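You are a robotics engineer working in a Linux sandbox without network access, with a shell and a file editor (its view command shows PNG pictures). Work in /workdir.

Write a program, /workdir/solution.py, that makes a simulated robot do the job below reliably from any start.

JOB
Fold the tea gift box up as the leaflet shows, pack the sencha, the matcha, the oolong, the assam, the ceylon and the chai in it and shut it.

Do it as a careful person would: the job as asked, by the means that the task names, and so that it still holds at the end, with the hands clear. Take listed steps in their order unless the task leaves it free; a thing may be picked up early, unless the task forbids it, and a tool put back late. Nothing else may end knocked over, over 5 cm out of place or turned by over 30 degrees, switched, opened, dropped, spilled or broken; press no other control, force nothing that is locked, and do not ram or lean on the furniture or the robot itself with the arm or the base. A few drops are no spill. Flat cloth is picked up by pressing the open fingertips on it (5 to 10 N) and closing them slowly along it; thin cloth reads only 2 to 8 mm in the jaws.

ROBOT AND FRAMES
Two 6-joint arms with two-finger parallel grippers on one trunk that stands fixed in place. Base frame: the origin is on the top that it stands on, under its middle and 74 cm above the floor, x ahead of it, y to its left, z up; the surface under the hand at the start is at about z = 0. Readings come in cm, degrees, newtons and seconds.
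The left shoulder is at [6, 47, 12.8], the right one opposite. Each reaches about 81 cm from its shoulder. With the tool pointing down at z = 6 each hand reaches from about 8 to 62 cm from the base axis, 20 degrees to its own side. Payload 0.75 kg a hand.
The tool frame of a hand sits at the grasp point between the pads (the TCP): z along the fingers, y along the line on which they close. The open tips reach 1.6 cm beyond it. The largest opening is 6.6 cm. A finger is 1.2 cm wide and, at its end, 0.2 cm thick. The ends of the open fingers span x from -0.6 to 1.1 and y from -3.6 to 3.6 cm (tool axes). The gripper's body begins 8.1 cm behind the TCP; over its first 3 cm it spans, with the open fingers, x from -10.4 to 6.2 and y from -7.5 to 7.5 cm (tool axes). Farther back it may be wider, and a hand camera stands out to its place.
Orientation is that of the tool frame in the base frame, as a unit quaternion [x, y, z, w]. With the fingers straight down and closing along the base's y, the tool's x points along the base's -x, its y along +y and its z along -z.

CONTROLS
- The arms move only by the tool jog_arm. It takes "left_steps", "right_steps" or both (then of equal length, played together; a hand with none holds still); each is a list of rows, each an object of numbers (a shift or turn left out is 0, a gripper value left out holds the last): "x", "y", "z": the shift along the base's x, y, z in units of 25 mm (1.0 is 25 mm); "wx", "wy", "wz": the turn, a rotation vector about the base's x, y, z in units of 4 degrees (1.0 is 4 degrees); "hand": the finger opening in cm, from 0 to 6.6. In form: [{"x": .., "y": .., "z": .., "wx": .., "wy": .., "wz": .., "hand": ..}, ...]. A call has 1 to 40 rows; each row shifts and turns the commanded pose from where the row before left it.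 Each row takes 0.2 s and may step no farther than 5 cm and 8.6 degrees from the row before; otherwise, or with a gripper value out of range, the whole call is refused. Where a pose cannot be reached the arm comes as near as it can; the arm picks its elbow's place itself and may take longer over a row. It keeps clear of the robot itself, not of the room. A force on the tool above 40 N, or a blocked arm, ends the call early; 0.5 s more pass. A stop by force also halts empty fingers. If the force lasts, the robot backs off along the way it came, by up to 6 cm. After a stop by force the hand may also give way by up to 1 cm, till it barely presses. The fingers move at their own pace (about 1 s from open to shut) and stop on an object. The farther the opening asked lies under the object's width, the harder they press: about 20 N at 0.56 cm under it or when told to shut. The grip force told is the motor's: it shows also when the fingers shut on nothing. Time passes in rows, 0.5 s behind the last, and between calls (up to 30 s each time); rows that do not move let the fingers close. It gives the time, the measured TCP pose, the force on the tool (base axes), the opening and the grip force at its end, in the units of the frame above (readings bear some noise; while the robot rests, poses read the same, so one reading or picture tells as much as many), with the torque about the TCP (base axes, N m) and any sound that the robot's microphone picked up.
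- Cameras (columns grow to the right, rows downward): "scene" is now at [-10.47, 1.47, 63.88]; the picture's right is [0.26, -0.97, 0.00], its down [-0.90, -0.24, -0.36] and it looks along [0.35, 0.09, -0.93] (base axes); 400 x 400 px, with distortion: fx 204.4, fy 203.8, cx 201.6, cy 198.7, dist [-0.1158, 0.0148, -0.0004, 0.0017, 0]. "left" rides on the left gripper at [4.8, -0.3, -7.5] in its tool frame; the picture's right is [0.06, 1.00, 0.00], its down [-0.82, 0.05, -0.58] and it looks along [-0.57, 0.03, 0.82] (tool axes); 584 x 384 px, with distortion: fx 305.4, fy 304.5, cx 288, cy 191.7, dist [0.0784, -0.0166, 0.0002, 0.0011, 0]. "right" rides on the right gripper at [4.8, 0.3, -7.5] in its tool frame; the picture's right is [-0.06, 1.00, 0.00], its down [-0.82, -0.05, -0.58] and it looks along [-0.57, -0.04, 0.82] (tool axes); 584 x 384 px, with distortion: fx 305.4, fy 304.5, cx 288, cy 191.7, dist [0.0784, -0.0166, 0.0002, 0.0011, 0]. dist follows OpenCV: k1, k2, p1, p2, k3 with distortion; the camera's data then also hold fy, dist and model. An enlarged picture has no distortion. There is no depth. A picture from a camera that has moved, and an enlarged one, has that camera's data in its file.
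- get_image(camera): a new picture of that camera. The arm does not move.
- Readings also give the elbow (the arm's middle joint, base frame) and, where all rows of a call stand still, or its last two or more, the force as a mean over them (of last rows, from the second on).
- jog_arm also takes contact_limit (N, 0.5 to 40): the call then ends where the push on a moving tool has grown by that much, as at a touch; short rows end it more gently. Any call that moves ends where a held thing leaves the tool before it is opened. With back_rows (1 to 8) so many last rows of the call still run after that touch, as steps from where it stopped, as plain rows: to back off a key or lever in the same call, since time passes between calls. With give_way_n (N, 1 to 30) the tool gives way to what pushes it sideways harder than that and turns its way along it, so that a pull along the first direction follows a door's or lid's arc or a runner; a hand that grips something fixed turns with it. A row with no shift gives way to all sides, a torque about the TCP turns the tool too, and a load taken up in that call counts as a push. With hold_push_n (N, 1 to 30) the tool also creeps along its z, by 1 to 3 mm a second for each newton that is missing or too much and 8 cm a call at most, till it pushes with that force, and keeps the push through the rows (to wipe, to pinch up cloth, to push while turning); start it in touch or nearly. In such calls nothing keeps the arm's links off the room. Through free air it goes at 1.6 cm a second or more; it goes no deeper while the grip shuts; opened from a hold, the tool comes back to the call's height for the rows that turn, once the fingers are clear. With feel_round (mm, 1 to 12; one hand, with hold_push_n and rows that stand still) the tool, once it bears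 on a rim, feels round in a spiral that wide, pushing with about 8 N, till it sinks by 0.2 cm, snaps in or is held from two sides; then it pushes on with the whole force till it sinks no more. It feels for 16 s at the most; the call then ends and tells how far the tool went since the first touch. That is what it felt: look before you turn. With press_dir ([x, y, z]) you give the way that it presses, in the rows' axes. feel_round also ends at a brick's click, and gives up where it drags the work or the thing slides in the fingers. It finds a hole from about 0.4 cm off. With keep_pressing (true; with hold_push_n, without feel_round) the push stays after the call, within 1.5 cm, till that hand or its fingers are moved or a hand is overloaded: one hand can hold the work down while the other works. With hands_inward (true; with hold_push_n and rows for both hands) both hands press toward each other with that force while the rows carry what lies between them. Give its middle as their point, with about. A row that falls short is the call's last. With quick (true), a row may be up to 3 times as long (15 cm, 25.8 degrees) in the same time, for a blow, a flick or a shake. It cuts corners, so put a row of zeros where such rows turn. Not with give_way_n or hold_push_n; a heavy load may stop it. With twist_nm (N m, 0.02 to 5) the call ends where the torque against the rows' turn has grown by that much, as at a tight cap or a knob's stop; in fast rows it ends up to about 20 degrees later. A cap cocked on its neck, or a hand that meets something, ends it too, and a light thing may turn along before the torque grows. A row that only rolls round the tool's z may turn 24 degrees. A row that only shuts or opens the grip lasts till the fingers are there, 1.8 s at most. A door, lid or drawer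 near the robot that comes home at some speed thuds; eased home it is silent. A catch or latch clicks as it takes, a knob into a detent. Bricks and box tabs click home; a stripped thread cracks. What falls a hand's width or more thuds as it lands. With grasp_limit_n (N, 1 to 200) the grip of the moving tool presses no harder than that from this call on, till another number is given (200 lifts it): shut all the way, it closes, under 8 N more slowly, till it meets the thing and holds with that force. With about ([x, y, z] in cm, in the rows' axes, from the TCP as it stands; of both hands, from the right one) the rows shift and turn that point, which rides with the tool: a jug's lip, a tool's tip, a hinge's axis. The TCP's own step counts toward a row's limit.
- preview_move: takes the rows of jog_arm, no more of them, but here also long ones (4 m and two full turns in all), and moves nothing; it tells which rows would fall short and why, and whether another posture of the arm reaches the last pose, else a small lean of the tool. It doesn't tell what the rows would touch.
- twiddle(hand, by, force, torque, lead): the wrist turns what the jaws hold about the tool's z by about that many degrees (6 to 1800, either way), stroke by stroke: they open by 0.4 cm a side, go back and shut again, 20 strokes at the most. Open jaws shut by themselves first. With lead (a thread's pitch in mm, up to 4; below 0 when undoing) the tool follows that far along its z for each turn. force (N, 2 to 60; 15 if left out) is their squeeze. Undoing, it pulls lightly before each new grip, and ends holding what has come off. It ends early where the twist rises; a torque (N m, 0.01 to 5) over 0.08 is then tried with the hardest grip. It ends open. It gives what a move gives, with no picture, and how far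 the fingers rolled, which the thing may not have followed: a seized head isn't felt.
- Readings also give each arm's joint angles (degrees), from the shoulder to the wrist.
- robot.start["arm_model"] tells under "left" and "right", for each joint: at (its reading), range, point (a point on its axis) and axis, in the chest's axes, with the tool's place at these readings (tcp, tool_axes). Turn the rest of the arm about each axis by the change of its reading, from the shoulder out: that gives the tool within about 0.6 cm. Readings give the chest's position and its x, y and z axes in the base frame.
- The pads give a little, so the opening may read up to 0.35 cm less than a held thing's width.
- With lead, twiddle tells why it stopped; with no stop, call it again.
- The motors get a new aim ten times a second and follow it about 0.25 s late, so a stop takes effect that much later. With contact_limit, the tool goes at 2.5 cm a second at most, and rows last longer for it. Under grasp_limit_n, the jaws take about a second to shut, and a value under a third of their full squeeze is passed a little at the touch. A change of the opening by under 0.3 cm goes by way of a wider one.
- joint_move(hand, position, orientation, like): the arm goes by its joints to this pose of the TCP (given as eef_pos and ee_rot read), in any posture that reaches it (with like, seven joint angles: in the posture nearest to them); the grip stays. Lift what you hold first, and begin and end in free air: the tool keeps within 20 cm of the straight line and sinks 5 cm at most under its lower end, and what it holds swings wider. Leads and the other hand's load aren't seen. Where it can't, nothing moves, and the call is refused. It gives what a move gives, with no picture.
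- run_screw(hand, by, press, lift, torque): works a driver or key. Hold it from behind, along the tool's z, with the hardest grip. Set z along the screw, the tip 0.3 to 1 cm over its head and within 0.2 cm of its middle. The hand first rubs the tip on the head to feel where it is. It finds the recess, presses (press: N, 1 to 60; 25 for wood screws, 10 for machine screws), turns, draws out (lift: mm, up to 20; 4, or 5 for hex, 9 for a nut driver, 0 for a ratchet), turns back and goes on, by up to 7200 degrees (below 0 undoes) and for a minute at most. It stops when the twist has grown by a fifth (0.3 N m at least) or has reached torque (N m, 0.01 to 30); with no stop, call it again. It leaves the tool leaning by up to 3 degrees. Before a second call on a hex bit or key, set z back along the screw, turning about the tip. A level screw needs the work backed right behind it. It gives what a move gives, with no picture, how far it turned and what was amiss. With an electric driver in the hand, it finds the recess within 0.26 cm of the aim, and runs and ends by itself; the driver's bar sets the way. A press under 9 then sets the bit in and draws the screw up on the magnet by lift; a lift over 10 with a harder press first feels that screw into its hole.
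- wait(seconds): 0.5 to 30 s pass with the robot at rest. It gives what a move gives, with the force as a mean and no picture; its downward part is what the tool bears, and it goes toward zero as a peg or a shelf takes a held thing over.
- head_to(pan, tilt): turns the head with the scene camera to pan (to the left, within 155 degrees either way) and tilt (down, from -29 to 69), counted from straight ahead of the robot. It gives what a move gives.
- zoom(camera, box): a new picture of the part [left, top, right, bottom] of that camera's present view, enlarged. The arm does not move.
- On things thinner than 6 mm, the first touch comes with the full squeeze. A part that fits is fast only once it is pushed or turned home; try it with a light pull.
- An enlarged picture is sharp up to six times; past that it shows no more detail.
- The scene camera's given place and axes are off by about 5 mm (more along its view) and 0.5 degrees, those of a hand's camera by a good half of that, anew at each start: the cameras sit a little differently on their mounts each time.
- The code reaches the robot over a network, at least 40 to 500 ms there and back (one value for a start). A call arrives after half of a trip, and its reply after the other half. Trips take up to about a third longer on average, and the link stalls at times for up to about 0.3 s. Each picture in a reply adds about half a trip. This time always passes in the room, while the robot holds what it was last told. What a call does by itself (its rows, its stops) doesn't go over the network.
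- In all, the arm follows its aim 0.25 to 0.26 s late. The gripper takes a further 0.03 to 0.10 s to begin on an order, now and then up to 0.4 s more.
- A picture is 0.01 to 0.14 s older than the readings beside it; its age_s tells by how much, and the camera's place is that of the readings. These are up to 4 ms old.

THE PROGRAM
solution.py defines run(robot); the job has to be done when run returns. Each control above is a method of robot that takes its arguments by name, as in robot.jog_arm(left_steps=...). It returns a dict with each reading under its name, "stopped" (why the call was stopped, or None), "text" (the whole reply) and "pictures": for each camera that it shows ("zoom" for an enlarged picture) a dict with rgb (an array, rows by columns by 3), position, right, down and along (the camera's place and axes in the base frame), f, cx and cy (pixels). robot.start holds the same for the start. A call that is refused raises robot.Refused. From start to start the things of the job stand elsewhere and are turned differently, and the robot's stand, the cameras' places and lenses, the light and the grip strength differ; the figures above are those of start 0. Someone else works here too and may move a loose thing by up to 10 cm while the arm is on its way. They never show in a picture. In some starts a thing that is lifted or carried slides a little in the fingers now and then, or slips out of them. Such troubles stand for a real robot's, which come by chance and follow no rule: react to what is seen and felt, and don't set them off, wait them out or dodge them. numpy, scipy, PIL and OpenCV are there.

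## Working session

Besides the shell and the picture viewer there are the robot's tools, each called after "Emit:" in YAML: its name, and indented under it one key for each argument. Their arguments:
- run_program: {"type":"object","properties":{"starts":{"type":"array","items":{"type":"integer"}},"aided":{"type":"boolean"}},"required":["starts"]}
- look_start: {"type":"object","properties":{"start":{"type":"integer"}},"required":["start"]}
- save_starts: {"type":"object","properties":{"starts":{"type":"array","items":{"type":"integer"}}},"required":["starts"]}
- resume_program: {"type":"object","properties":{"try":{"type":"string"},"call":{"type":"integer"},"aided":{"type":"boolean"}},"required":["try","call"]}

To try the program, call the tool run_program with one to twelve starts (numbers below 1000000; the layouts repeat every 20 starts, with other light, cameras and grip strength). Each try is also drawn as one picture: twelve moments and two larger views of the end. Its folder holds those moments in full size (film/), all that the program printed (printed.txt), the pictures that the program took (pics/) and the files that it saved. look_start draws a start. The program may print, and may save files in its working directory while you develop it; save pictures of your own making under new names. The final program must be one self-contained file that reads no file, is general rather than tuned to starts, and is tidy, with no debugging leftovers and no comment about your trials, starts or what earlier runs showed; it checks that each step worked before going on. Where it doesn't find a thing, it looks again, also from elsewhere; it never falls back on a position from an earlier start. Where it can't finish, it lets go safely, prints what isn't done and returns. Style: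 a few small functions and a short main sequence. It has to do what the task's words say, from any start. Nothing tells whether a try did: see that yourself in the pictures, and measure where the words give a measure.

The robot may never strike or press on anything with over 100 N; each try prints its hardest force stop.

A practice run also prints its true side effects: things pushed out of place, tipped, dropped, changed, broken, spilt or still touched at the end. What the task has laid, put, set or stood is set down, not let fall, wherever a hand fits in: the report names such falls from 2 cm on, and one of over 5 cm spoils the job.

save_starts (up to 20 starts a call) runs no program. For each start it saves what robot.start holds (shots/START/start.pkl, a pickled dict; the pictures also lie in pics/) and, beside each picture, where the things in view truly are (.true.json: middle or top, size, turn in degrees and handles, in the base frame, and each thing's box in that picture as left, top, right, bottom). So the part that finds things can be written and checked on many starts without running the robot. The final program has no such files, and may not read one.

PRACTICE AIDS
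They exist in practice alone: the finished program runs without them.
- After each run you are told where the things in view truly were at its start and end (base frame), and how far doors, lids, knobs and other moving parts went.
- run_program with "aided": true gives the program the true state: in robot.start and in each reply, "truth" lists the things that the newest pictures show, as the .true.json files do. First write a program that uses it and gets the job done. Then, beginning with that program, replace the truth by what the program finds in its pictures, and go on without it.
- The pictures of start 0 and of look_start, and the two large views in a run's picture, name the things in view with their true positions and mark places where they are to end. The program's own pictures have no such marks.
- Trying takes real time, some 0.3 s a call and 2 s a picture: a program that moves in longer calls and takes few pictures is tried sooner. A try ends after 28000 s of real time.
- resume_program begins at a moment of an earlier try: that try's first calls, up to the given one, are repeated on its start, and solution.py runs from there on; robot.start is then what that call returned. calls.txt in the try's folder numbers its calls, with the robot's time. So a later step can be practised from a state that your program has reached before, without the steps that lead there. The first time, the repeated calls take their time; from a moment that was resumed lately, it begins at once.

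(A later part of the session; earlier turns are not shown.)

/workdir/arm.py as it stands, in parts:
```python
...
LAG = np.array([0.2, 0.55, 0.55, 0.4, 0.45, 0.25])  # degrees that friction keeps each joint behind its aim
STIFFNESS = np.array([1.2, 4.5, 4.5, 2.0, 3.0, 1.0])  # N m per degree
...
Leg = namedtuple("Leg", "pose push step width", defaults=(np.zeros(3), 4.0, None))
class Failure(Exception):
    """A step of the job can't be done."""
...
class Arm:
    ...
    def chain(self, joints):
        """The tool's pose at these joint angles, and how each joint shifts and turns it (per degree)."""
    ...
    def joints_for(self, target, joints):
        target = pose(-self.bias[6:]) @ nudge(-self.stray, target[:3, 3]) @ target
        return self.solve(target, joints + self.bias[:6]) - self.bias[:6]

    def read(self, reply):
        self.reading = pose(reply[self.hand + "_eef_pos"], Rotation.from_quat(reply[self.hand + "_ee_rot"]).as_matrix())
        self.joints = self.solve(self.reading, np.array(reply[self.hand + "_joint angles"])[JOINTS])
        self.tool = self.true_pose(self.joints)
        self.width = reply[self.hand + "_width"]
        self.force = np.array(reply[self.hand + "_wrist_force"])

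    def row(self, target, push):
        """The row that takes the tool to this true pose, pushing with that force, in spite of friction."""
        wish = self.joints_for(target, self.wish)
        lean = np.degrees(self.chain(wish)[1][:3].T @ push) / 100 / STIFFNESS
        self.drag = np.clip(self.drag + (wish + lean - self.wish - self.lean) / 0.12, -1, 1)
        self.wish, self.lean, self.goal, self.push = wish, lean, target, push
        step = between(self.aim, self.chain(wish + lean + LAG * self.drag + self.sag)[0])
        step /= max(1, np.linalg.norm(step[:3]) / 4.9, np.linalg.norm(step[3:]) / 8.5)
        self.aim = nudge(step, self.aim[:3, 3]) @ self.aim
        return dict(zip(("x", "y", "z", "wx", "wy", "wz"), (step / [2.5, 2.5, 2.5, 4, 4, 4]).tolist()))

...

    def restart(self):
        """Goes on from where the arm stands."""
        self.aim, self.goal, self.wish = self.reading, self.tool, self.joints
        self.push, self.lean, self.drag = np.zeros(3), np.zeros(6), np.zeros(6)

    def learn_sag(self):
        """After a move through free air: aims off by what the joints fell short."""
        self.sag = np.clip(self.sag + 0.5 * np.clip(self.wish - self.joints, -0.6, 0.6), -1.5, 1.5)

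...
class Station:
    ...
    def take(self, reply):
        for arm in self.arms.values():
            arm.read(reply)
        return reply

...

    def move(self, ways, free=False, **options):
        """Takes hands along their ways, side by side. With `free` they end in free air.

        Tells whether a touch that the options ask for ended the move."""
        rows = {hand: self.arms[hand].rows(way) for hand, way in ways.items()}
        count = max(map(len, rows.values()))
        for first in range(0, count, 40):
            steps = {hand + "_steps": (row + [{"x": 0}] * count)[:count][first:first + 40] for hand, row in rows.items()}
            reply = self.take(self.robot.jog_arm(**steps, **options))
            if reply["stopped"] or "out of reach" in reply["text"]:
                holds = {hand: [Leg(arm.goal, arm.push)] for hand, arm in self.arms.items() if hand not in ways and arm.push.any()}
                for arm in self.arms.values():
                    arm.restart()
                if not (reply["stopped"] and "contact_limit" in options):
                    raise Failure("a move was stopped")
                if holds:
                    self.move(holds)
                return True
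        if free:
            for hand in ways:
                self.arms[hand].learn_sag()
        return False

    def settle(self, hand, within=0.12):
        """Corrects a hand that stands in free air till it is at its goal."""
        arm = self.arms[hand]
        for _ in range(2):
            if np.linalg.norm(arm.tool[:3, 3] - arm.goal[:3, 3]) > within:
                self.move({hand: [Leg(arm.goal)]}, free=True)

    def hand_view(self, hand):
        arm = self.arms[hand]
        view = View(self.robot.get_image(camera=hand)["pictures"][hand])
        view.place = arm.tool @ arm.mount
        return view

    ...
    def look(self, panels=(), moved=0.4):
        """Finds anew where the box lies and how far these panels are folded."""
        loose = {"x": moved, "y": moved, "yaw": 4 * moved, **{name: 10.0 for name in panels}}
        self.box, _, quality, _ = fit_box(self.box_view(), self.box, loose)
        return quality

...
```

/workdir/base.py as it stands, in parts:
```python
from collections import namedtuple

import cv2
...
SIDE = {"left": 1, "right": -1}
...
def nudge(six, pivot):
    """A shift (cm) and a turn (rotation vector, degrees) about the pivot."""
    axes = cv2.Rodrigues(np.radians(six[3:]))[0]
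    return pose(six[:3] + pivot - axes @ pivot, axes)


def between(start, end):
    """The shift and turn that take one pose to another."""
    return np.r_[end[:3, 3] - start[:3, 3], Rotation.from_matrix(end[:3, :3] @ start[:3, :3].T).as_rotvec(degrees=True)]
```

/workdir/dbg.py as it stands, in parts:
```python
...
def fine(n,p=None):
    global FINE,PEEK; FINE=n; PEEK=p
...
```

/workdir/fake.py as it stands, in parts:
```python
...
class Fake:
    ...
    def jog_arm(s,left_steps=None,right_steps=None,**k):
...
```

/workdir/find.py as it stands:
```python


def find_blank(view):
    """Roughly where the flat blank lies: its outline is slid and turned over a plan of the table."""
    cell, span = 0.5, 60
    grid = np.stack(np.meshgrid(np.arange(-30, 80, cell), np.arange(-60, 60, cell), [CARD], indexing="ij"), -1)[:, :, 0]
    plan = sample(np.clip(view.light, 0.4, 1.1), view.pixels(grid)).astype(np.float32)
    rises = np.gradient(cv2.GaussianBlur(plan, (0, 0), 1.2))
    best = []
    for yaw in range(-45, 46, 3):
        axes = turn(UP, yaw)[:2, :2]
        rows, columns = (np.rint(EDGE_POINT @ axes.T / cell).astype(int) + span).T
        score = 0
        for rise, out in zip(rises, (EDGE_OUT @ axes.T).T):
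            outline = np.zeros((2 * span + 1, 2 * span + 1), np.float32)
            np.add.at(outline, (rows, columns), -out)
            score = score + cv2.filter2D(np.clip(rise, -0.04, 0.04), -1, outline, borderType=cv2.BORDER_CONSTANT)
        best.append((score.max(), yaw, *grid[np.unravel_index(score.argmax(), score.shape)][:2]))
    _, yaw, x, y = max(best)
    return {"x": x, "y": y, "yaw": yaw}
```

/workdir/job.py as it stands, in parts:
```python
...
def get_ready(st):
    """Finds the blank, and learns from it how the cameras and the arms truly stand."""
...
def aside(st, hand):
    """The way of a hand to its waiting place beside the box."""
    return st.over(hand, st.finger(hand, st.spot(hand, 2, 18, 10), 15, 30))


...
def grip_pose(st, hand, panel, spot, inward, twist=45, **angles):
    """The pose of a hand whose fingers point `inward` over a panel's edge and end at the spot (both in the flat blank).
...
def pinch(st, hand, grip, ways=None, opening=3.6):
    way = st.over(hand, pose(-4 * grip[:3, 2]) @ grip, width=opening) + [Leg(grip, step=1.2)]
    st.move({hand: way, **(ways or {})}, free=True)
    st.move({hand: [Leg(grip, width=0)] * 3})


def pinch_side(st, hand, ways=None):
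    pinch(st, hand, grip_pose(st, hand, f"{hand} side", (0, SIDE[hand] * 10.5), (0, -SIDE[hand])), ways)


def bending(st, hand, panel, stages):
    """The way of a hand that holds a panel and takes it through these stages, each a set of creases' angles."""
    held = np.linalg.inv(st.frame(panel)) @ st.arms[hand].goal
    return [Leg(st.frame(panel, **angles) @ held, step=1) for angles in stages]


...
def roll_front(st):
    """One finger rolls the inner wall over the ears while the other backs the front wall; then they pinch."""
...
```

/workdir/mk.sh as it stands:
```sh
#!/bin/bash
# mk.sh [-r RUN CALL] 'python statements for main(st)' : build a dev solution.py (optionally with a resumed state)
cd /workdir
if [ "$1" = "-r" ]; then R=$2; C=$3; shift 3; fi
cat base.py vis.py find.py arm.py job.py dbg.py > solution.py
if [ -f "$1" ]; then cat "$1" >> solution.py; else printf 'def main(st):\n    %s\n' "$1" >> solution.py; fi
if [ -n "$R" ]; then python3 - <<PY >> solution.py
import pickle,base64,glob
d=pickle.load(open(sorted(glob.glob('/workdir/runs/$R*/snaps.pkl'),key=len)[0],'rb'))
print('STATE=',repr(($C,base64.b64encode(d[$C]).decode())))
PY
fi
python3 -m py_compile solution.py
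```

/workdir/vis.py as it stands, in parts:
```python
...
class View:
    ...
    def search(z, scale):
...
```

```bash
cd /workdir; cat runs/047_start4/log.txt | tail -22; echo; cat runs/047_start15/log.txt | tail -n +12
```

```text
#14 cal left (113, 119) shift -0.1,-0.0,0.1,-0.0,-0.1,0.1 stray -0.1,0.0,0.0,-0.0,-0.0,0.1
#15 24s  l 9.2,9.6,1.1 e 0.2,0.6,-0.0 F 6,11,15 | 
   touch [10.59 12.35 -0.02] 0.4766252700129819
#16 28s  l 7.2,8.8,4.2 e -0.8,-0.4,-0.3 F 12,7,4 | x=16.7 y=12.4 yaw=-8 LBE=36 LS=6
#17 31s  l 11.0,13.1,2.4 e 0.0,0.1,-0.2 F -6,1,2 w3.2 | LBE=13 LS=1
#18 look (390, 407)  | off  | unseen 
#19 cal left (125, 156) shift -0.0,0.0,0.1,0.1,0.1,-0.3 stray -0.0,0.0,0.0,0.1,0.0,-0.2
#20 37s  l 6.0,11.1,1.3 e 1.0,0.4,0.1 F 11,1,2 w3.2 | LBE=28
#21 39s  l 5.3,9.7,3.6 e 0.9,0.7,-0.3 F 4,5,-4 w3.3 | x=16.5 yaw=-7 LBE=35 LS=41
#22 42s  l 4.5,11.7,8.3 e 0.1,0.3,-0.1 F -0,-1,-4 w3.2 | x=16.3 yaw=-6 LBE=14 LS=18
#23 look (393, 408)  | off  | unseen 
#24 45s . l 0.4,13.0,2.2 e -0.0,-0.2,0.5 F -3,-0,14 w3.0 | 
#25 46s  l 0.4,12.9,2.1 e -0.0,-0.3,0.5 F -3,1,20 w3.0 | 
#26 47s  l 0.4,12.9,2.1 e 0.0,-0.3,0.4 F -4,1,26 w2.9 | 
  STOP stopped in row 3 (left hand): the force on the tool passed its limit at 43 N (the readings are from after the stop); the commanded pose is now the mea
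#27 48s  l 0.7,12.4,2.2 e 0.0,0.0,0.0 F 1,-2,-1 w3.1 | 
#28 50s . l 2.7,18.2,9.6 e 0.7,0.2,-0.4 F 0,0,-3 w2.8 | 
#29 51s . l 2.7,18.3,9.6 e 0.7,0.3,-0.4 F 1,0,-3 w2.8 | 
#30 look (388, 406)  | off  | unseen 
  STOP stopped in row 15 (left hand): the force on the tool passed its limit at 82 N (the readings are from after the stop); the commanded pose is now the me
#31 56s  l -0.0,14.6,4.3 e 0.0,0.0,0.0 F -0,1,4 w3.6 | r 1.9,-17.4,10.6 e 0.0,0.0,0.0 F -0,0,1 | 
FAILURE a move was stopped

#12 21s  r 3.4,-2.6,0.4 e -0.1,0.0,0.1 F -4,-7,23 | l 9.2,9.8,1.9 e -0.0,0.3,-0.3 F -0,-1,3 | 
#13 22s  r 3.4,-2.6,0.4 e -0.1,0.0,0.1 F -3,-4,26 | 
#14 cal left (121, 123) shift -0.2,0.1,0.0,0.1,0.2,0.0 stray -0.1,0.0,-0.0,0.0,0.1,-0.0
#15 24s  l 9.2,9.1,1.3 e 0.2,0.0,0.2 F -2,17,10 | 
   touch [10.57 11.82  0.13] -0.006322190678473388
#16 29s  l 8.0,8.3,4.8 e 0.2,-0.4,0.3 F 9,11,4 | LBE=36 LS=15
#17 32s  l 11.2,12.8,2.9 e 0.2,-0.2,0.3 F -4,3,1 w3.2 | LBE=14 LS=1
#18 look (372, 398)  | off  | unseen 
#19 cal left (137, 154) shift -0.1,0.1,-0.2,0.4,0.1,-0.1 stray -0.0,0.0,-0.1,0.1,0.0,-0.0
#20 38s  l 6.0,10.8,1.3 e 1.0,0.1,0.1 F 9,-1,-2 w3.2 | LBE=29 LS=5
#21 40s  l 5.4,9.5,3.5 e 1.0,0.5,-0.4 F 4,5,-6 w3.3 | LBE=32 LS=48
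#22 43s  l 4.4,11.7,8.3 e -0.0,0.3,-0.1 F 1,-3,-3 w3.2 | yaw=10 LBE=14 LS=23
#23 look (363, 393)  | off  | unseen 
#24 46s  l 0.5,13.2,1.8 e 0.1,0.2,0.1 F 1,0,2 w3.2 | 
#25 47s  l 0.5,13.2,1.7 e 0.1,0.1,-0.0 F -0,0,3 w3.2 | 
#26 49s  l 0.6,10.6,1.8 e 0.2,-0.2,0.1 F -1,5,2 w3.2 | LS=24
#27 51s  l 0.4,7.5,4.0 e 0.1,0.3,-0.3 F -1,8,1 w3.2 | LS=86
#28 54s  l 0.2,9.8,8.6 e -0.1,0.0,-0.2 F 0,-1,-5 w3.2 | LS=44
#29 look (296, 356)  | off  | unseen 
#30 59s  l 9.2,9.2,2.6 e 0.1,-0.3,0.1 F -2,4,2 w3.6 | 
#31 60s  l 9.2,9.2,2.3 e 0.1,-0.3,-0.1 F -4,4,2 w0.2 | 
#32 66s  l 9.3,10.7,6.5 e 0.1,0.2,-0.3 F 1,-0,-4 w2.0 | LBE=2 LS=46
#33 look (340, 379)  | off LBE=-2 | unseen 
#34 69s . l 0.5,12.2,3.2 e 0.1,0.1,-0.0 F 1,0,3 w2.0 | 
#35 71s  l 0.5,9.8,3.3 e 0.1,-0.1,0.1 F -0,4,2 w2.0 | LS=54
#36 72s . l 0.3,9.6,3.6 e -0.0,0.0,0.0 F 1,1,-5 w2.0 | LS=59
#37 73s . l 0.3,8.7,4.0 e -0.0,0.0,-0.1 F 2,3,-6 w2.0 | LS=75
#38 74s . l 0.3,7.7,4.2 e -0.0,0.2,-0.1 F -1,7,0 w2.0 | LS=90
#39 76s . l 0.2,6.6,4.0 e -0.0,0.3,-0.2 F -0,8,0 w2.0 | LS=107
#40 77s . l 0.1,5.6,3.6 e -0.1,0.3,-0.2 F -0,8,2 w2.0 | LS=124
#41 78s . l 0.1,4.8,2.9 e -0.1,0.4,-0.1 F -1,13,7 w2.0 | LS=139 LBE=-7 LFE=-7
#42 79s . l 0.1,4.3,2.4 e -0.1,0.5,0.3 F -1,24,20 w2.1 | LS=149 LBE=-32 LFE=-32
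#43 82s . l -0.0,6.5,6.3 e -0.3,0.2,-0.3 F 1,-6,-2 w2.0 | LS=84 LBE=-31
#44 look (194, 271)  | off LS=12 LBE=33 LFE=31 | unseen 
#45 86s  l -0.3,8.5,2.4 e -0.3,0.1,-0.1 F 1,0,3 w3.6 | r 2.2,-18.1,9.7 e 0.2,-0.1,-0.3 F 5,5,0 | x=16.5 y=6.5 yaw=11
#46 88s  l -0.3,8.5,2.3 e -0.3,0.1,-0.2 F -0,0,5 w0.2 | x=16.3 y=7.1 yaw=10 LFE=-26
#47 90s  l 1.8,16.9,2.7 e -0.2,0.0,0.2 F 1,-5,-1 w0.2 | x=13.3 y=16.0 yaw=-15 LS=82 LFE=-25
#48 look (394, 457)  | off LS=2 LFE=-6 | unseen 
#49 96s  r -0.2,-9.9,0.5 e -0.2,-0.1,0.2 F -0,1,17 | 
#50 102s  l 0.1,1.6,13.6 e -0.1,-0.1,-0.1 F -5,9,-1 w0.2 | x=12.7 y=13.7 LS=84 RS=45 back=14
#51 104s  r 3.9,-14.2,4.5 e -0.0,-0.2,-0.1 F 0,7,-2 w3.2 | y=13.0 yaw=-16 LS=90 RS=21 back=2 RW=2
#52 109s  l 0.2,8.2,2.7 e 0.0,-0.1,0.2 F 4,-4,-1 w0.2 | x=13.5 y=15.8 yaw=-15 LS=81 back=-1
#53 look (403, 433)  | off RS=-2 | unseen 
#54 111s  l 0.2,8.4,2.8 e -0.0,-0.2,0.3 F -3,0,-1 w0.2 | x=13.7
#55 look (357, 430)  | off  | unseen 
#56 115s  l 0.0,9.0,7.2 e -0.0,-0.0,0.3 F 0,-1,-4 w2.0 | 
#57 118s  l 2.0,2.6,0.5 e -0.0,-0.0,0.2 F -2,0,19 | 
#58 look (370, 383)  | off y=-0.2 | unseen 
#59 121s . r 0.5,-13.3,1.8 e 0.1,-0.2,0.2 F 0,1,2 w3.2 | 
#60 122s  r 0.5,-13.2,1.6 e 0.1,-0.1,-0.1 F 0,-0,1 w3.2 | 
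#61 123s  r 0.1,-10.9,1.8 e -0.3,-0.0,0.1 F -0,-7,1 w3.2 | 
#62 125s . r 0.1,-10.1,2.8 e -0.3,-0.2,-0.6 F -0,-4,-4 w3.2 | RS=39
#63 126s . r 0.1,-8.2,3.7 e -0.2,-0.5,-0.6 F 0,-12,-1 w3.3 | RS=73
#64 128s . r 0.1,-5.9,3.6 e -0.1,-0.5,-0.3 F 0,-13,0 w3.2 | RS=116
#65 130s . r 0.1,-4.5,2.6 e -0.1,-0.7,0.5 F 2,-26,12 w3.4 | RS=144 RBE=-17 RFE=-17
#66 133s . r 0.3,-6.7,5.6 e 0.1,-0.4,-1.0 F -1,11,-2 w3.2 | RS=81 RBE=-11 RFE=-11
#67 look (219, 292) RS=79 | off y=-0.2 RS=18 RBE=12 RFE=11 | unseen 
#68 137s  l 2.0,17.9,10.4 e 0.0,-0.1,0.4 F 6,-2,0 | y=16.0
#69 142s  r -7.8,-8.4,7.3 e 0.2,-0.1,-0.2 F 2,-6,-1 w3.2 | 
#70 146s  l 14.0,2.8,0.5 e -0.0,-0.2,0.2 F 1,1,26 | 
#71 look (272, 310)  | off y=-0.1 | unseen 
#72 150s  r -9.0,-9.1,2.5 e 0.1,-0.2,-0.2 F 0,1,2 w3.6 | 
#73 151s  r -9.2,-8.9,2.3 e -0.0,-0.0,-0.3 F -0,3,3 w0.2 | RFE=-13 lid=2 back=-3 RS=83
#75 163s  r -6.3,-6.5,6.6 e -0.1,-0.0,-0.7 F -1,2,-3 w2.0 | y=15.7 yaw=-14 lid=0 RFE=78 back=-0 RS=76
#76 look (297, 381)  | off y=-0.2 RFE=-4 RS=8 | unseen 
#77 167s  r 2.1,-18.0,9.9 e 0.1,0.0,-0.1 F -0,7,-1 w2.0 | 
#78 174s  l -8.2,8.3,7.7 e -0.2,0.0,0.2 F 3,-4,-1 | x=13.5
#79 178s  r 14.2,-3.1,0.5 e 0.2,-0.1,0.2 F 1,-1,18 | y=15.9
#80 look (304, 368)  | off y=-0.2 | unseen 
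#81 182s  l -9.1,9.5,2.9 e -0.1,-0.0,0.2 F 0,0,2 w3.6 | 
#82 184s  l -9.1,9.5,2.7 e -0.1,0.0,0.1 F 1,-1,7 w0.2 | lid=2 back=-3 LS=85
#84 196s  l -6.1,6.4,7.5 e 0.2,-0.1,0.2 F 1,-0,-4 w2.0 | y=16.1 yaw=-15 lid=1 LFE=80 back=-1
#85 look (281, 350)  | off y=-0.2 | unseen 
#86 200s  r 0.1,-8.8,2.4 e 0.1,-0.1,-0.0 F 1,-5,1 w3.6 | l 2.0,17.8,10.2 e 0.0,-0.2,0.2 F -4,-0,-2 w2.0 | y=15.9
#87 201s  r 0.2,-8.6,2.3 e 0.2,0.1,-0.1 F -0,2,2 w0.2 | y=16.1
#88 205s  r 0.3,-8.4,5.6 e 0.3,-0.2,-0.5 F -0,2,-4 w0.2 | l -16.7,2.7,2.4 e -0.1,0.2,-0.1 F -1,-0,2 w3.2 | yaw=-14 RS=68
#90 207s  l -14.1,2.7,1.3 e -0.1,0.2,-0.2 F -2,-2,1 w3.2 | 
#91 210s  r 0.2,-9.8,7.6 e 0.2,-0.0,-0.4 F -0,1,-3 w2.0 | RS=72 front=2 back=1
#92 213s  r 9.1,-4.1,0.5 e 0.6,-0.1,0.2 F 1,-2,15 | y=16.3
#93 214s  r 9.1,-4.1,0.5 e 0.6,-0.1,0.2 F -0,-2,20 | 
#94 220s  l -5.6,3.9,6.8 e -0.3,-0.3,0.0 F -4,5,0 w3.2 | x=13.7 inner=4 rim=5 LFE=88 front=83
#95 222s  l -7.2,4.1,6.2 e -0.3,-0.1,0.1 F 1,-6,0 w0.2 | yaw=-15 rim=4
#96 230s  l -8.5,4.4,8.5 e 0.1,0.2,0.0 F 1,-1,-4 w2.0 | inner=49 LFE=81 rim=1 front=44
#97 look (172, 255) front=43 | off y=-0.2 inner=4 front=-2 | unseen 
#98 234s . l -14.3,4.1,11.2 e -0.2,-0.1,0.1 F 3,4,-1 w4.0 | RS=79
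#99 235s . l -14.4,4.2,4.2 e -0.2,-0.0,0.0 F -0,-1,2 w4.0 | 
#100 238s . l -8.8,4.2,6.0 e -0.1,-0.0,-0.0 F -3,-5,-1 w4.0 | inner=59 LFE=84 front=63
#101 240s . l -5.6,4.3,4.9 e -0.4,0.1,-0.1 F -2,-5,2 w3.6 | LFE=88 rim=6 inner=80 front=82 LS=81
#102 242s . l -5.1,4.2,4.5 e 0.1,-0.0,0.3 F -1,5,7 w3.2 | LFE=92 inner=88 front=91
  STOP stopped in row 4 (left hand): the force on the tool passed its limit at 50 N (the readings are from after the stop); the commanded pose is now the mea
#103 243s . l -5.0,4.0,4.5 e 0.0,0.0,0.0 F 0,-3,0 w3.2 | LFE=91 inner=92
FAILURE a move was stopped
```

```bash
cd /workdir && ls runs/047_start15 runs/047_start15/film runs/047_start15/pics | head -80; tail -5 runs/047_start15/calls.txt | cut -c1-400
```

```text
runs/047_start15:
calls.txt
film
film.png
log.txt
pics
printed.txt
snaps.pkl
solution.py
views.pkl

runs/047_start15/film:
00_0s.png
01_16s.png
02_38s.png
03_49s.png
04_66s.png
05_82s.png
06_102s.png
07_121s.png
08_146s.png
09_174s.png
10_207s.png
11_243s.png

runs/047_start15/pics:
000_left.json
000_left.png
000_right.json
000_right.png
000_scene.json
000_scene.png
002_zoom.json
002_zoom.png
005_left.json
005_left.png
006_right.json
006_right.png
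008_left.json
008_left.png
010_right.json
010_right.png
012_left.json
012_left.png
013_right.json
013_right.png
018_left.json
018_left.png
023_zoom.json
023_zoom.png
024_left.json
024_left.png
030_zoom.json
030_zoom.png
038_zoom.json
038_zoom.png
044_zoom.json
044_zoom.png
058_zoom.json
058_zoom.png
063_zoom.json
063_zoom.png
071_zoom.json
071_zoom.png
073_zoom.json
073_zoom.png
077_zoom.json
077_zoom.png
088_zoom.json
088_zoom.png
094_zoom.json
094_zoom.png
100_zoom.json
100_zoom.png
105_zoom.json
105_zoom.png
112_zoom.json
112_zoom.png
116_left.json
116_left.png
99 235.3 s jog_arm
100 237.7 s jog_arm
101 239.8 s jog_arm
102 241.5 s jog_arm
103 243.0 s jog_arm
```

View /workdir/runs/047_start15/film.png

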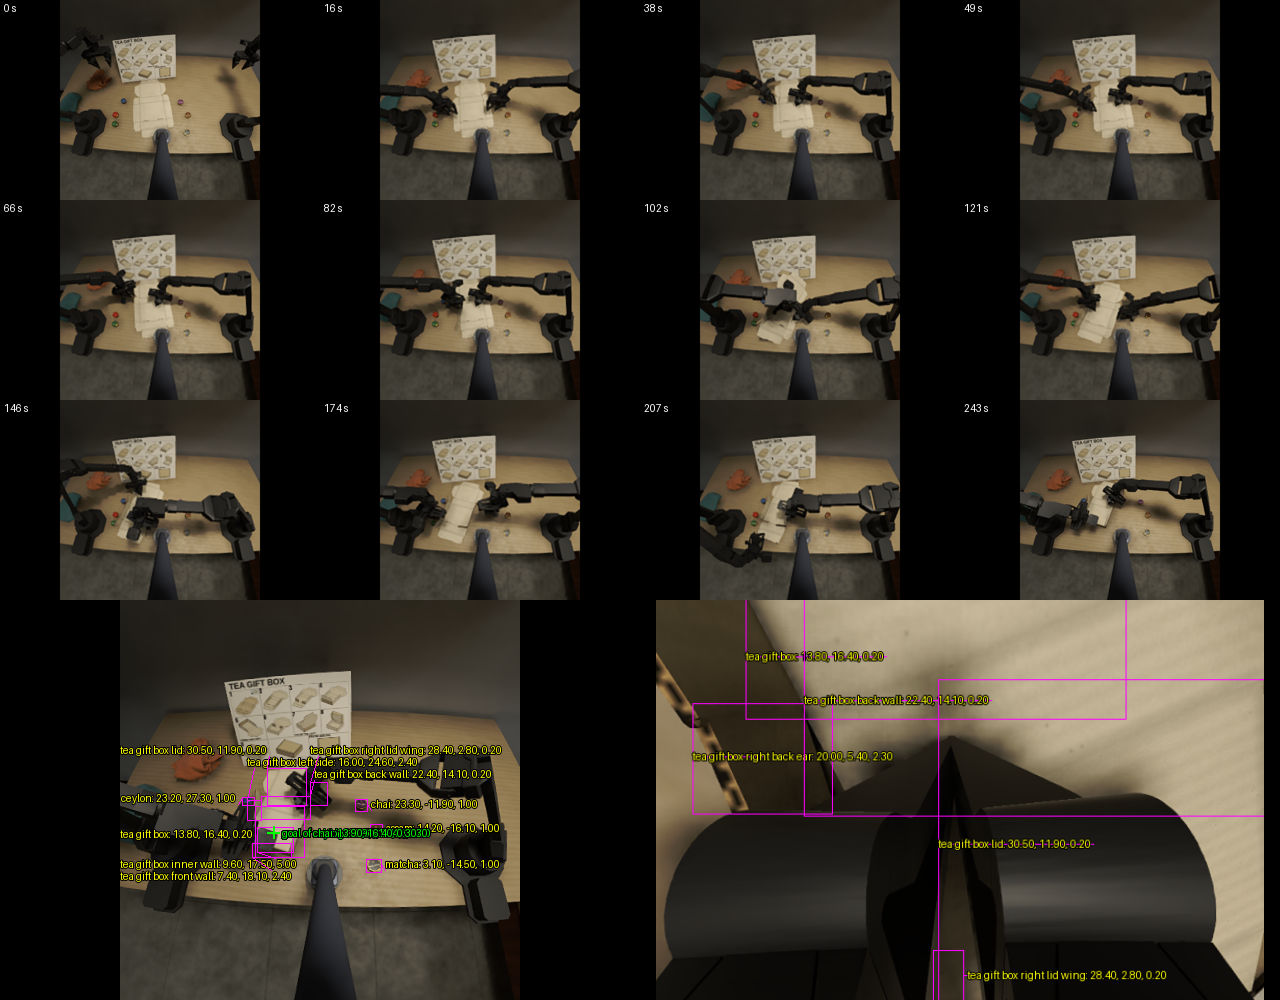

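```bash
cd /workdir
python3 - <<'E'
s=open('job.py').read()
s=s.replace('''def pinch_side(st, hand, ways=None):
    pinch(st, hand, grip_pose(st, hand, f"{hand} side", (0, SIDE[hand] * 10.5), (0, -SIDE[hand])), ways)''','''def pinch_side(st, hand, ways=None, x=0):
    pinch(st, hand, grip_pose(st, hand, f"{hand} side", (x, SIDE[hand] * 10.5), (0, -SIDE[hand])), ways)''')
open('job.py','w').write(s)
E
cat > e2.py <<'E'
def main(st):
    if 'FAKE' in globals():
        get_ready(st); st.box.update(x=13.7,y=16.1,yaw=-15,front=44,inner=49); st.box.update({'left side':82,'right side':78})
    pinch_side(st, "right", {"left": aside(st, "left")}, 3.5)
    st.move({"right": bending(st, "right", "right side", [{"right side": 90}])})
    st.box["right side"] = 90
    st.look(["front", "inner"])
    fine(1)
    try: roll_front(st)
    except Failure:
        fine(0)
        st.hand_view('left'); st.hand_view('right'); st.look(['front'])
        st.move({"left": aside(st, "left")}); st.look(['front'])
E
./mk.sh e2.py && python3 fake.py 15 && ./mk.sh -r 047_start15 97 e2.py
```

```text
start 15
  roll_front:795 hands 1.3;
  roll_front:796 hands 0.8;
time 41 []
```

```bash
cd /workdir && python3 - <<'E'
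s=open('job.py').read()
s=s.replace('''def pinch_side(st, hand, ways=None, x=0):
    pinch(st, hand, grip_pose(st, hand, f"{hand} side", (x, SIDE[hand] * 10.5), (0, -SIDE[hand])), ways)''','''def pinch_side(st, hand, ways=None, x=0):
    pinch(st, hand, grip_pose(st, hand, f"{hand} side", (x, SIDE[hand] * 10.5), (-0.1 * x, -SIDE[hand])), ways)''')
open('job.py','w').write(s)
E
./mk.sh e2.py && python3 fake.py 15 && ./mk.sh -r 047_start15 97 e2.py
```

```text
start 15
time 41 []
```

Emit:
resume_program:
  try: "runs/047_start15"
  call: 97
  aided: true

```text
start 15: the program ran to its end; ended at 260 s after 20 calls; force stops 0; side effects: tea box right side is still touched; picture: runs/048_start15/film.png
truly, at the start (base frame, cm): tea gift box middle [16.7, 6.9, 0.2], turned -81.0 degrees; sencha middle [6.7, 29.8, 1.0], turned -87.0 degrees; tea gift box inside top [16.9, 7.0, 0.3], turned -81.0 degrees; matcha middle [3.1, -14.5, 1.0], turned -75.0 degrees; oolong middle [12.9, 30.8, 1.0], turned -99.0 degrees; assam middle [14.2, -16.1, 1.0], turned -87.0 degrees; ceylon middle [23.2, 27.3, 1.0], turned -66.0 degrees; chai middle [23.3, -11.9, 1.0], turned -90.0 degrees; tea gift box left lid wing middle [32.6, 19.0, 0.2], turned to 0.0 degrees (shut 90.0, open 0.0); orange t-shirt middle [41.0, 52.3, 2.2], its own corners (two of the hem, then the upper outer ends) [[38.7, 57.3, 0.3], [41.6, 51.9, 0.2], [34.8, 49.1, 0.1], [52.5, 56.7, 0.2]], the middle of its top edge [44.5, 47.8, 0.2], 22% lying open; tea gift box left back ear middle [23.8, 18.6, 0.2], turned to 0.0 degrees (shut 90.0, open 0.0); box leaflet middle [52.5, 12.7, 13.4], turned -81.0 degrees; tea gift box lid middle [33.9, 9.7, 0.2], turned to 0.0 degrees (shut 90.0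, open 0.0); tea gift box lid flap middle [41.7, 11.0, 0.2], turned to -0.1 degrees (shut 90.0, open 0.0); tea gift box left side middle [15.1, 17.2, 0.2], turned to -0.0 degrees (shut 90.0, open 0.0); tea gift box back wall middle [25.6, 8.4, 0.2], turned to 0.0 degrees (shut 90.0, open 0.0)
truly, at the end (base frame, cm): tea gift box middle [14.0, 16.1, 0.2], turned -105.0 degrees; sencha middle [7.2, 30.5, 1.0], turned -88.0 degrees; tea gift box inside top [14.2, 16.1, 0.4], turned -105.0 degrees; matcha middle [3.1, -14.5, 1.0], turned -75.0 degrees; oolong middle [12.9, 30.8, 1.0], turned -99.0 degrees; assam middle [14.2, -16.1, 1.0], turned -87.0 degrees; ceylon middle [23.2, 27.3, 1.0], turned -66.0 degrees; chai middle [23.3, -11.9, 1.0], turned -90.0 degrees; tea gift box right back ear middle [20.3, 5.5, 2.4], turned to -10.8 degrees (shut 90.0, open 0.0); tea gift box right side middle [11.9, 8.2, 2.5], turned to 89.8 degrees (shut 90.0, open 0.0); tea gift box back wall middle [22.7, 13.8, 0.2], turned to 1.1 degrees (shut 90.0, open 0.0); tea gift box right front ear middle [6.4, 12.7, 2.6], turned to 86.8 degrees (shut 90.0, open 0.0); tea gift box left side middle [16.3, 24.2, 2.5], turned to 83.2 degrees (shut 90.0, open 0.0); tea gift box right lid wing middle [28.6, 2.5, 0.5], turned to 1.3 degrees (shut 90.0, open 0.0); tea gift box left back ear middle [24.8, 23.2, 2.2], turned to -30.0 degrees (shut 90.0, open 0.0); tea gift box front wall middle [6.2, 18.2, 2.0], turned to 47.7 degrees (shut 90.0, open 0.0)
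truly, parts that move: tea gift box left lid wing turns from 90 (shut) to 0 (open) degrees: 0 at the start, 0 to 0.3 on the way, 0.3 at the end; tea gift box left back ear turns from 90 (shut) to 0 (open) degrees: 0 at the start, -32.2 to 35.8 on the way, -30 at the end; tea gift box lid turns from 90 (shut) to 0 (open) degrees: 0 at the start, -0.2 to 2.5 on the way, 0.3 at the end; tea gift box lid flap turns from 90 (shut) to 0 (open) degrees: -0.1 at the start, -0.1 to 0.2 on the way, 0.2 at the end; tea gift box left side turns from 90 (shut) to 0 (open) degrees: -0 at the start, -0 to 149.1 on the way, 83.2 at the end; tea gift box back wall turns from 90 (shut) to 0 (open) degrees: 0 at the start, -3.3 to 14.2 on the way, 1.1 at the end; tea gift box right side turns from 90 (shut) to 0 (open) degrees: -0 at the start, -0 to 143.7 on the way, 89.8 at the end; tea gift box right front ear turns from 90 (shut) to 0 (open) degrees: -0 at the start, -17.3 to 115.4 on the way, 86.8 at the end
```

```bash
cd /workdir; cat runs/048_start15/log.txt; ls runs/048_start15/pics | tail -12
```

```text
#98 233s  r 3.6,-8.7,2.3 e 0.1,-0.0,-0.1 F 1,-1,2 w3.6 | l 2.2,18.0,10.2 e 0.2,0.0,0.2 F 0,-0,-3 w2.0 | x=13.6 y=16.0 yaw=-15 RBE=-11 RS=79 RFE=77 LS=84 LBE=-30 front=42
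#99 235s  r 3.6,-8.7,2.3 e 0.1,-0.0,-0.1 F -0,-3,1 w0.2 | y=16.2 RS=76
#100 236s  r 3.7,-8.2,2.6 e 0.2,-0.1,0.1 F -2,-10,-0 w0.2 | yaw=-14 RS=89 RFE=85 front=41
#101 look (235, 364)  | off RFE=-8 | unseen inner=48
#102 238s . l 2.7,18.3,10.3 e 0.4,0.0,0.3 F -1,1,-0 w2.0 | 
#103 241s . l -14.5,4.2,11.2 e -0.1,-0.0,0.1 F 3,3,-0 w4.0 | inner=49 LFE=80
#104 242s . l -14.4,4.4,3.9 e -0.0,0.2,-0.0 F -0,-0,2 w4.0 | 
#105 244s . l -12.3,4.3,5.3 e 0.1,0.1,0.1 F -3,-5,-3 w4.0 | 
#106 246s . l -8.8,4.3,6.0 e -0.1,0.1,-0.0 F -3,-3,-2 w4.0 | x=13.8 yaw=-15 inner=59 rim=2 LFE=83 front=62 RFE=88
#107 247s . l -6.2,4.2,5.5 e -0.2,0.0,-0.0 F -3,-4,-1 w4.0 | rim=4 inner=67 LFE=87 front=79
#108 249s . l -5.6,4.2,4.8 e -0.4,0.0,-0.1 F -2,-7,1 w3.6 | rim=6 inner=83 LS=81
#109 250s . l -5.4,4.2,4.6 e -0.3,0.0,-0.1 F -0,1,0 w3.4 | inner=91 front=81
#110 252s . l -5.3,4.2,4.2 e -0.1,-0.0,0.1 F 0,3,0 w3.2 | LFE=90 rim=8 inner=99 front=83 RFE=89
#111 253s . l -5.3,4.1,3.7 e -0.0,-0.1,0.1 F -2,5,6 w3.0 | inner=111 front=87 LS=84
  STOP stopped in row 2 (left hand): the held thing left the tool; the commanded pose is now the measured one
#112 254s . l -5.2,4.0,3.2 e 0.0,0.0,0.0 F 1,-3,-0 w3.0 | y=16.0 yaw=-14 inner=120
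#115 look (134, 241) inner=123 front=89 LS=85 | off yaw=-1 LFE=-9 rim=-8 inner=-75 front=-49 LS=-2 RFE=-4 | unseen 
#116 259s  l 1.6,17.6,9.9 e -0.4,-0.4,-0.1 F -4,0,-2 w2.6 | x=14.0 yaw=-15 RFE=87 LS=83 front=48
#117 look (157, 274)  | off x=0.2 RFE=3 LS=2 front=43 | unseen 
127_zoom.json
127_zoom.png
132_zoom.json
132_zoom.png
145_left.json
145_left.png
146_right.json
146_right.png
147_zoom.json
147_zoom.png
150_zoom.json
150_zoom.png
```

```bash
cd /workdir && cat mont.py | head -20; python3 mont.py 048_start15 2 420 '145_left.png' '146_right.png' '147_zoom.png' '150_zoom.png'
```

```text
import sys,cv2,glob,numpy as np
# usage: mont.py RUN cols height name... (numbers or globs)
run=sorted(glob.glob(f'/workdir/runs/{int(sys.argv[1]):03d}_*' if sys.argv[1].isdigit() else '/workdir/runs/'+sys.argv[1]+'*'))[0]
cols=int(sys.argv[2]); H=int(sys.argv[3]); fs=[]
for a in sys.argv[4:]:
    if a.isdigit(): fs+=sorted(glob.glob(f'{run}/pics/{int(a):03d}_*.png'))
    else: fs+=sorted(glob.glob(f'{run}/{a}'))
ims=[]
for f in fs:
    im=cv2.imread(f); im=cv2.resize(im,None,fx=H/im.shape[0],fy=H/im.shape[0],interpolation=cv2.INTER_CUBIC if H>im.shape[0] else cv2.INTER_AREA)
    im=(255*(im/255.)**0.7).astype(np.uint8)
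    cv2.putText(im,f.split('/')[-1][:-4],(4,16),0,0.55,(0,255,255),1); ims.append(im)
rows=[np.hstack(ims[i:i+cols]) for i in range(0,len(ims),cols)]
W=max(r.shape[1] for r in rows)
cv2.imwrite('/tmp/m0.png',np.vstack([np.pad(r,((0,0),(0,W-r.shape[1]),(0,0))) for r in rows]))
print(len(ims),'pics')Traceback (most recent call last):
  File "/workdir/mont.py", line 14, in <module>
    W=max(r.shape[1] for r in rows)
ValueError: max() iterable argument is empty
```

View /tmp/m0.png

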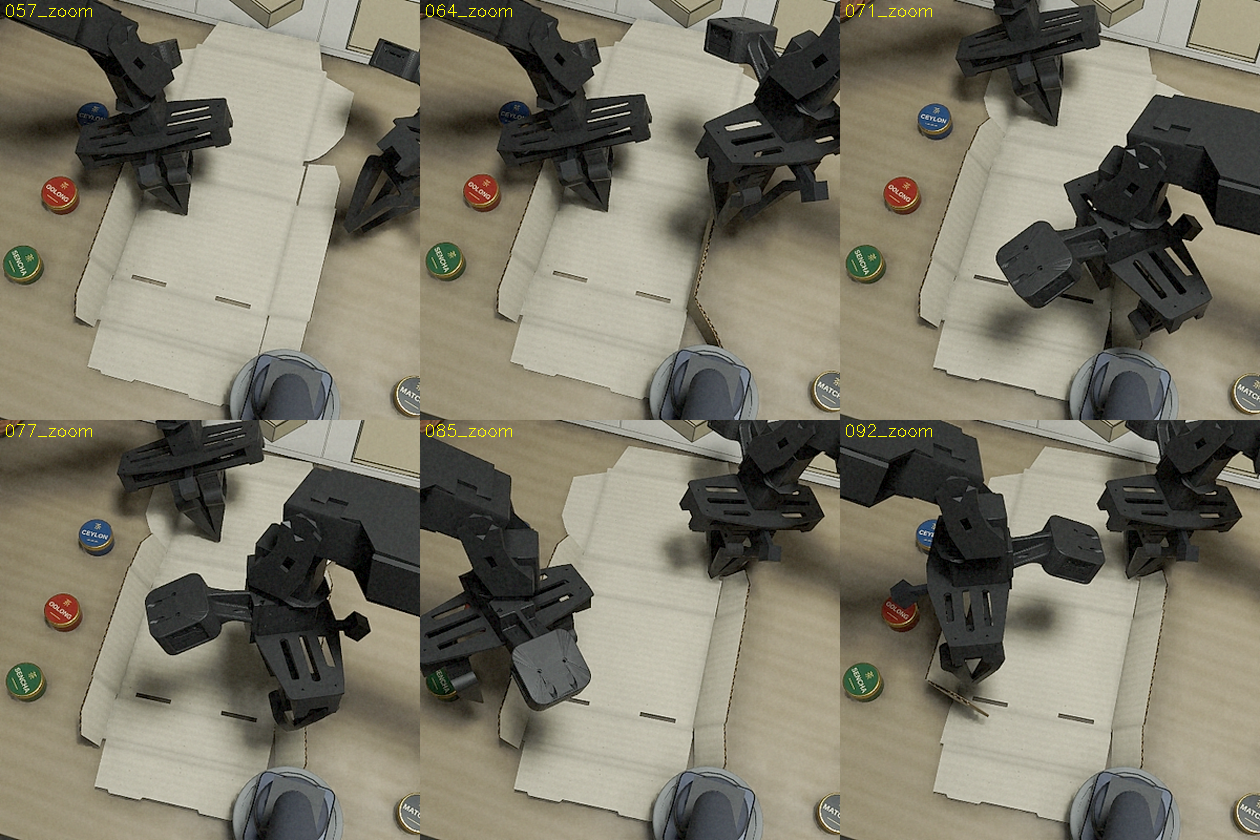

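```bash
cd /workdir && python3 mont.py 48 2 400 145 146 147 150
```

```text
4 pics
```

View /tmp/m0.png

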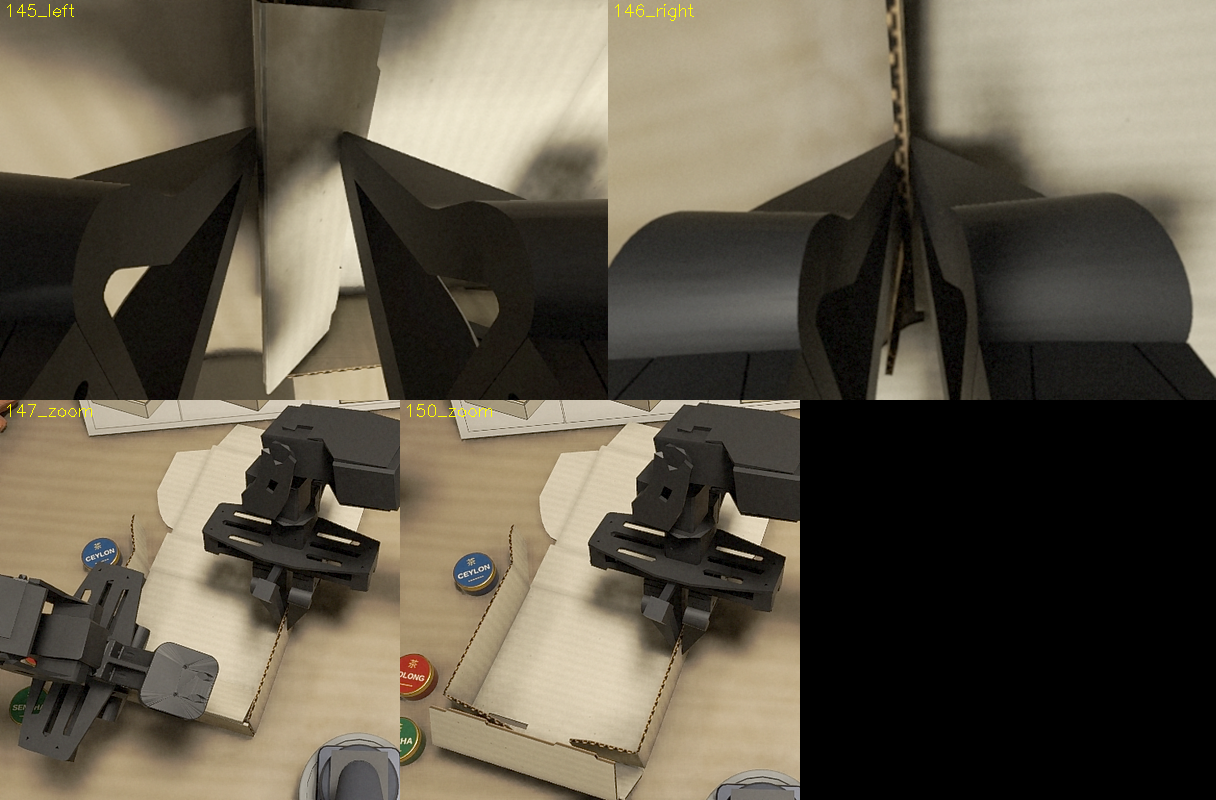

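```bash
cd /workdir && python3 - <<'E'
s=open('arm.py').read()
old=s[s.index("    def row(self, target, push):"):s.index("    def restart(self):")]
new='''    def row(self, leg):
        """The row that takes the tool to the end of a short leg, in spite of friction."""
        wish = self.joints_for(leg.pose, self.wish)
        lean = np.degrees(self.chain(wish)[1][:3].T @ leg.push) / 100 / STIFFNESS
        self.drag = np.clip(self.drag + (wish + lean - self.wish - self.lean) / 0.12, -1, 1)
        self.wish, self.lean, self.goal, self.push = wish, lean, leg.pose, leg.push
        step = between(self.aim, self.chain(wish + lean + LAG * self.drag + self.sag)[0])
        step /= max(1, np.linalg.norm(step[:3]) / 4.9, np.linalg.norm(step[3:]) / 8.5)
        self.aim = nudge(step, self.aim[:3, 3]) @ self.aim
        row = dict(zip(("x", "y", "z", "wx", "wy", "wz"), (step / [2.5, 2.5, 2.5, 4, 4, 4]).tolist()))
        return row if leg.width is None else row | {"hand": float(leg.width)}

    def divide(self, way):
        """The way in legs of one row each."""
        legs = [Leg(self.goal, self.push)]
        for leg in way:
            start, push = legs[-1][:2]
            span = between(start, leg.pose)
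            count = max(np.linalg.norm(span[:3]) / leg.step, np.linalg.norm(span[3:]) / 7,
                        np.linalg.norm(leg.push - push) / 7, 0.01)
            legs += [leg._replace(pose=nudge(span * t, start[:3, 3]) @ start, push=push + t * (leg.push - push))
                     for t in np.linspace(0, 1, int(np.ceil(count)) + 1)[1:]]
        return legs[1:]

'''
s=s.replace(old,new)
old=s[s.index("    def move(self, ways, free=False"):s.index("    def settle(")]
new='''    def move(self, ways, free=False, **options):
        """Takes hands along their ways, side by side. With `free` they end in free air.

        Tells whether a touch that the options ask for ended the move."""
        todo, touched = {hand: self.arms[hand].divide(way) for hand, way in ways.items()}, False
        while todo:
            done = min(40, max(map(len, todo.values())))
            reply = self.take(self.robot.jog_arm(**options, **{
                hand + "_steps": [*map(self.arms[hand].row, legs[:done]), *[{"x": 0}] * (done - len(legs))]
                for hand, legs in todo.items()}))
            if reply["stopped"] or "out of reach" in reply["text"]:
                holds = {hand: [Leg(arm.goal, arm.push)] for hand, arm in self.arms.items() if hand not in todo and arm.push.any()}
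                for arm in self.arms.values():
                    arm.restart()
                if "left the tool" in reply["text"]:  # a finger only lost its touch with the card
                    done = int(re.search(r"row (\\d+)", reply["text"])[1])
                    todo = {hand: legs[min(done, len(legs)) - 1:] for hand, legs in todo.items()} | holds
                elif reply["stopped"] and "contact_limit" in options:
                    todo, touched, options = holds, True, {}
                else:
                    raise Failure("a move was stopped")
            else:
                todo = {hand: legs[done:] for hand, legs in todo.items() if legs[done:]}
        if free and not touched:
            for hand in ways:
                self.arms[hand].learn_sag()
        return touched

'''
s=s.replace(old,new)
open('arm.py','w').write(s)
b=open('base.py').read().replace("from collections import namedtuple\n","import re\nfrom collections import namedtuple\n",1)
open('base.py','w').write(b)
E
grep -n "stopped in row" -r runs/048_start15/* | head -3
cat > e2.py <<'E'
def main(st):
    if 'FAKE' in globals():
        get_ready(st); st.box.update(x=13.7,y=16.1,yaw=-15,front=44,inner=49); st.box.update({'left side':82,'right side':78})
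    pinch_side(st, "right", {"left": aside(st, "left")}, 3.5)
    st.move({"right": bending(st, "right", "right side", [{"right side": 90}])})
    st.box["right side"] = 90
    st.look(["front", "inner"])
    fine(2,'left')
    try: roll_front(st)
    except Failure:
        fine(0)
        st.hand_view('left'); st.look(['front'])
    fine(0)
    st.move({"left": aside(st, "left")}); st.look(['front'])
E
./mk.sh e2.py && python3 fake.py 15 && ./mk.sh -r 047_start15 97 e2.py
```

```text
runs/048_start15/log.txt:15:  STOP stopped in row 2 (left hand): the held thing left the tool; the commanded pose is now the measured one
start 15
time 45 []
```

Emit:
resume_program:
  try: "runs/047_start15"
  call: 97
  aided: true

```text
start 15: the program ran to its end; ended at 267 s after 27 calls; force stops 0; side effects: tea box right side is still touched; picture: runs/049_start15/film.png
truly, at the start (base frame, cm): tea gift box middle [16.7, 6.9, 0.2], turned -81.0 degrees; sencha middle [6.7, 29.8, 1.0], turned -87.0 degrees; tea gift box inside top [16.9, 7.0, 0.3], turned -81.0 degrees; matcha middle [3.1, -14.5, 1.0], turned -75.0 degrees; oolong middle [12.9, 30.8, 1.0], turned -99.0 degrees; assam middle [14.2, -16.1, 1.0], turned -87.0 degrees; ceylon middle [23.2, 27.3, 1.0], turned -66.0 degrees; chai middle [23.3, -11.9, 1.0], turned -90.0 degrees; tea gift box left lid wing middle [32.6, 19.0, 0.2], turned to 0.0 degrees (shut 90.0, open 0.0); orange t-shirt middle [41.0, 52.3, 2.2], its own corners (two of the hem, then the upper outer ends) [[38.7, 57.3, 0.3], [41.6, 51.9, 0.2], [34.8, 49.1, 0.1], [52.5, 56.7, 0.2]], the middle of its top edge [44.5, 47.8, 0.2], 22% lying open; tea gift box left back ear middle [23.8, 18.6, 0.2], turned to 0.0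 degrees (shut 90.0, open 0.0); box leaflet middle [52.5, 12.7, 13.4], turned -81.0 degrees; tea gift box lid middle [33.9, 9.7, 0.2], turned to 0.0 degrees (shut 90.0, open 0.0); tea gift box lid flap middle [41.7, 11.0, 0.2], turned to -0.1 degrees (shut 90.0, open 0.0); tea gift box left side middle [15.1, 17.2, 0.2], turned to -0.0 degrees (shut 90.0, open 0.0); tea gift box back wall middle [25.6, 8.4, 0.2], turned to 0.0 degrees (shut 90.0, open 0.0)
truly, at the end (base frame, cm): tea gift box middle [14.0, 16.2, 0.4], turned -105.0 degrees; sencha middle [7.2, 30.5, 1.0], turned -88.0 degrees; tea gift box inside top [14.2, 16.2, 0.5], turned -105.0 degrees; matcha middle [3.1, -14.5, 1.0], turned -75.0 degrees; oolong middle [12.9, 30.8, 1.0], turned -99.0 degrees; assam middle [14.2, -16.1, 1.0], turned -87.0 degrees; ceylon middle [23.2, 27.3, 1.0], turned -66.0 degrees; chai middle [23.3, -11.9, 1.0], turned -90.0 degrees; tea gift box right side middle [12.0, 8.3, 2.6], turned to 89.9 degrees (shut 90.0, open 0.0); tea gift box right back ear middle [20.4, 5.6, 2.3], turned to -10.8 degrees (shut 90.0, open 0.0); tea gift box back wall middle [22.6, 13.9, 0.2], turned to 1.6 degrees (shut 90.0, open 0.0); tea gift box right front ear middle [6.5, 12.7, 2.8], turned to 87.2 degrees (shut 90.0, open 0.0); tea gift box right lid wing middle [28.6, 2.6, 0.2], turned to 1.4 degrees (shut 90.0, open 0.0); tea gift box left side middle [16.2, 24.3, 2.6], turned to 83.7 degrees (shut 90.0, open 0.0); tea gift box left back ear middle [24.8, 23.3, 2.2], turned to -30.0 degrees (shut 90.0, open 0.0); tea gift box inner wall middle [6.9, 18.1, 5.8], turned to 70.7 degrees (shut 90.0, open 0.0)
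truly, parts that move: tea gift box left lid wing turns from 90 (shut) to 0 (open) degrees: 0 at the start, 0 to 0 on the way, 0 at the end; tea gift box left back ear turns from 90 (shut) to 0 (open) degrees: 0 at the start, -30 to 0 on the way, -30 at the end; tea gift box lid turns from 90 (shut) to 0 (open) degrees: 0 at the start, 0 to 0.3 on the way, 0.2 at the end; tea gift box lid flap turns from 90 (shut) to 0 (open) degrees: -0.1 at the start, -0.1 to -0.1 on the way, -0.1 at the end; tea gift box left side turns from 90 (shut) to 0 (open) degrees: -0 at the start, -0 to 87.7 on the way, 83.7 at the end; tea gift box back wall turns from 90 (shut) to 0 (open) degrees: 0 at the start, -0.6 to 1.7 on the way, 1.6 at the end; tea gift box right back ear turns from 90 (shut) to 0 (open) degrees: -10.8 at the start, -10.8 to -10.8 on the way, -10.8 at the end; tea gift box inner wall turns from 90 (shut) to 0 (open) degrees: 49.1 at the start, 49.1 to 126.3 on the way, 70.7 at the end
```

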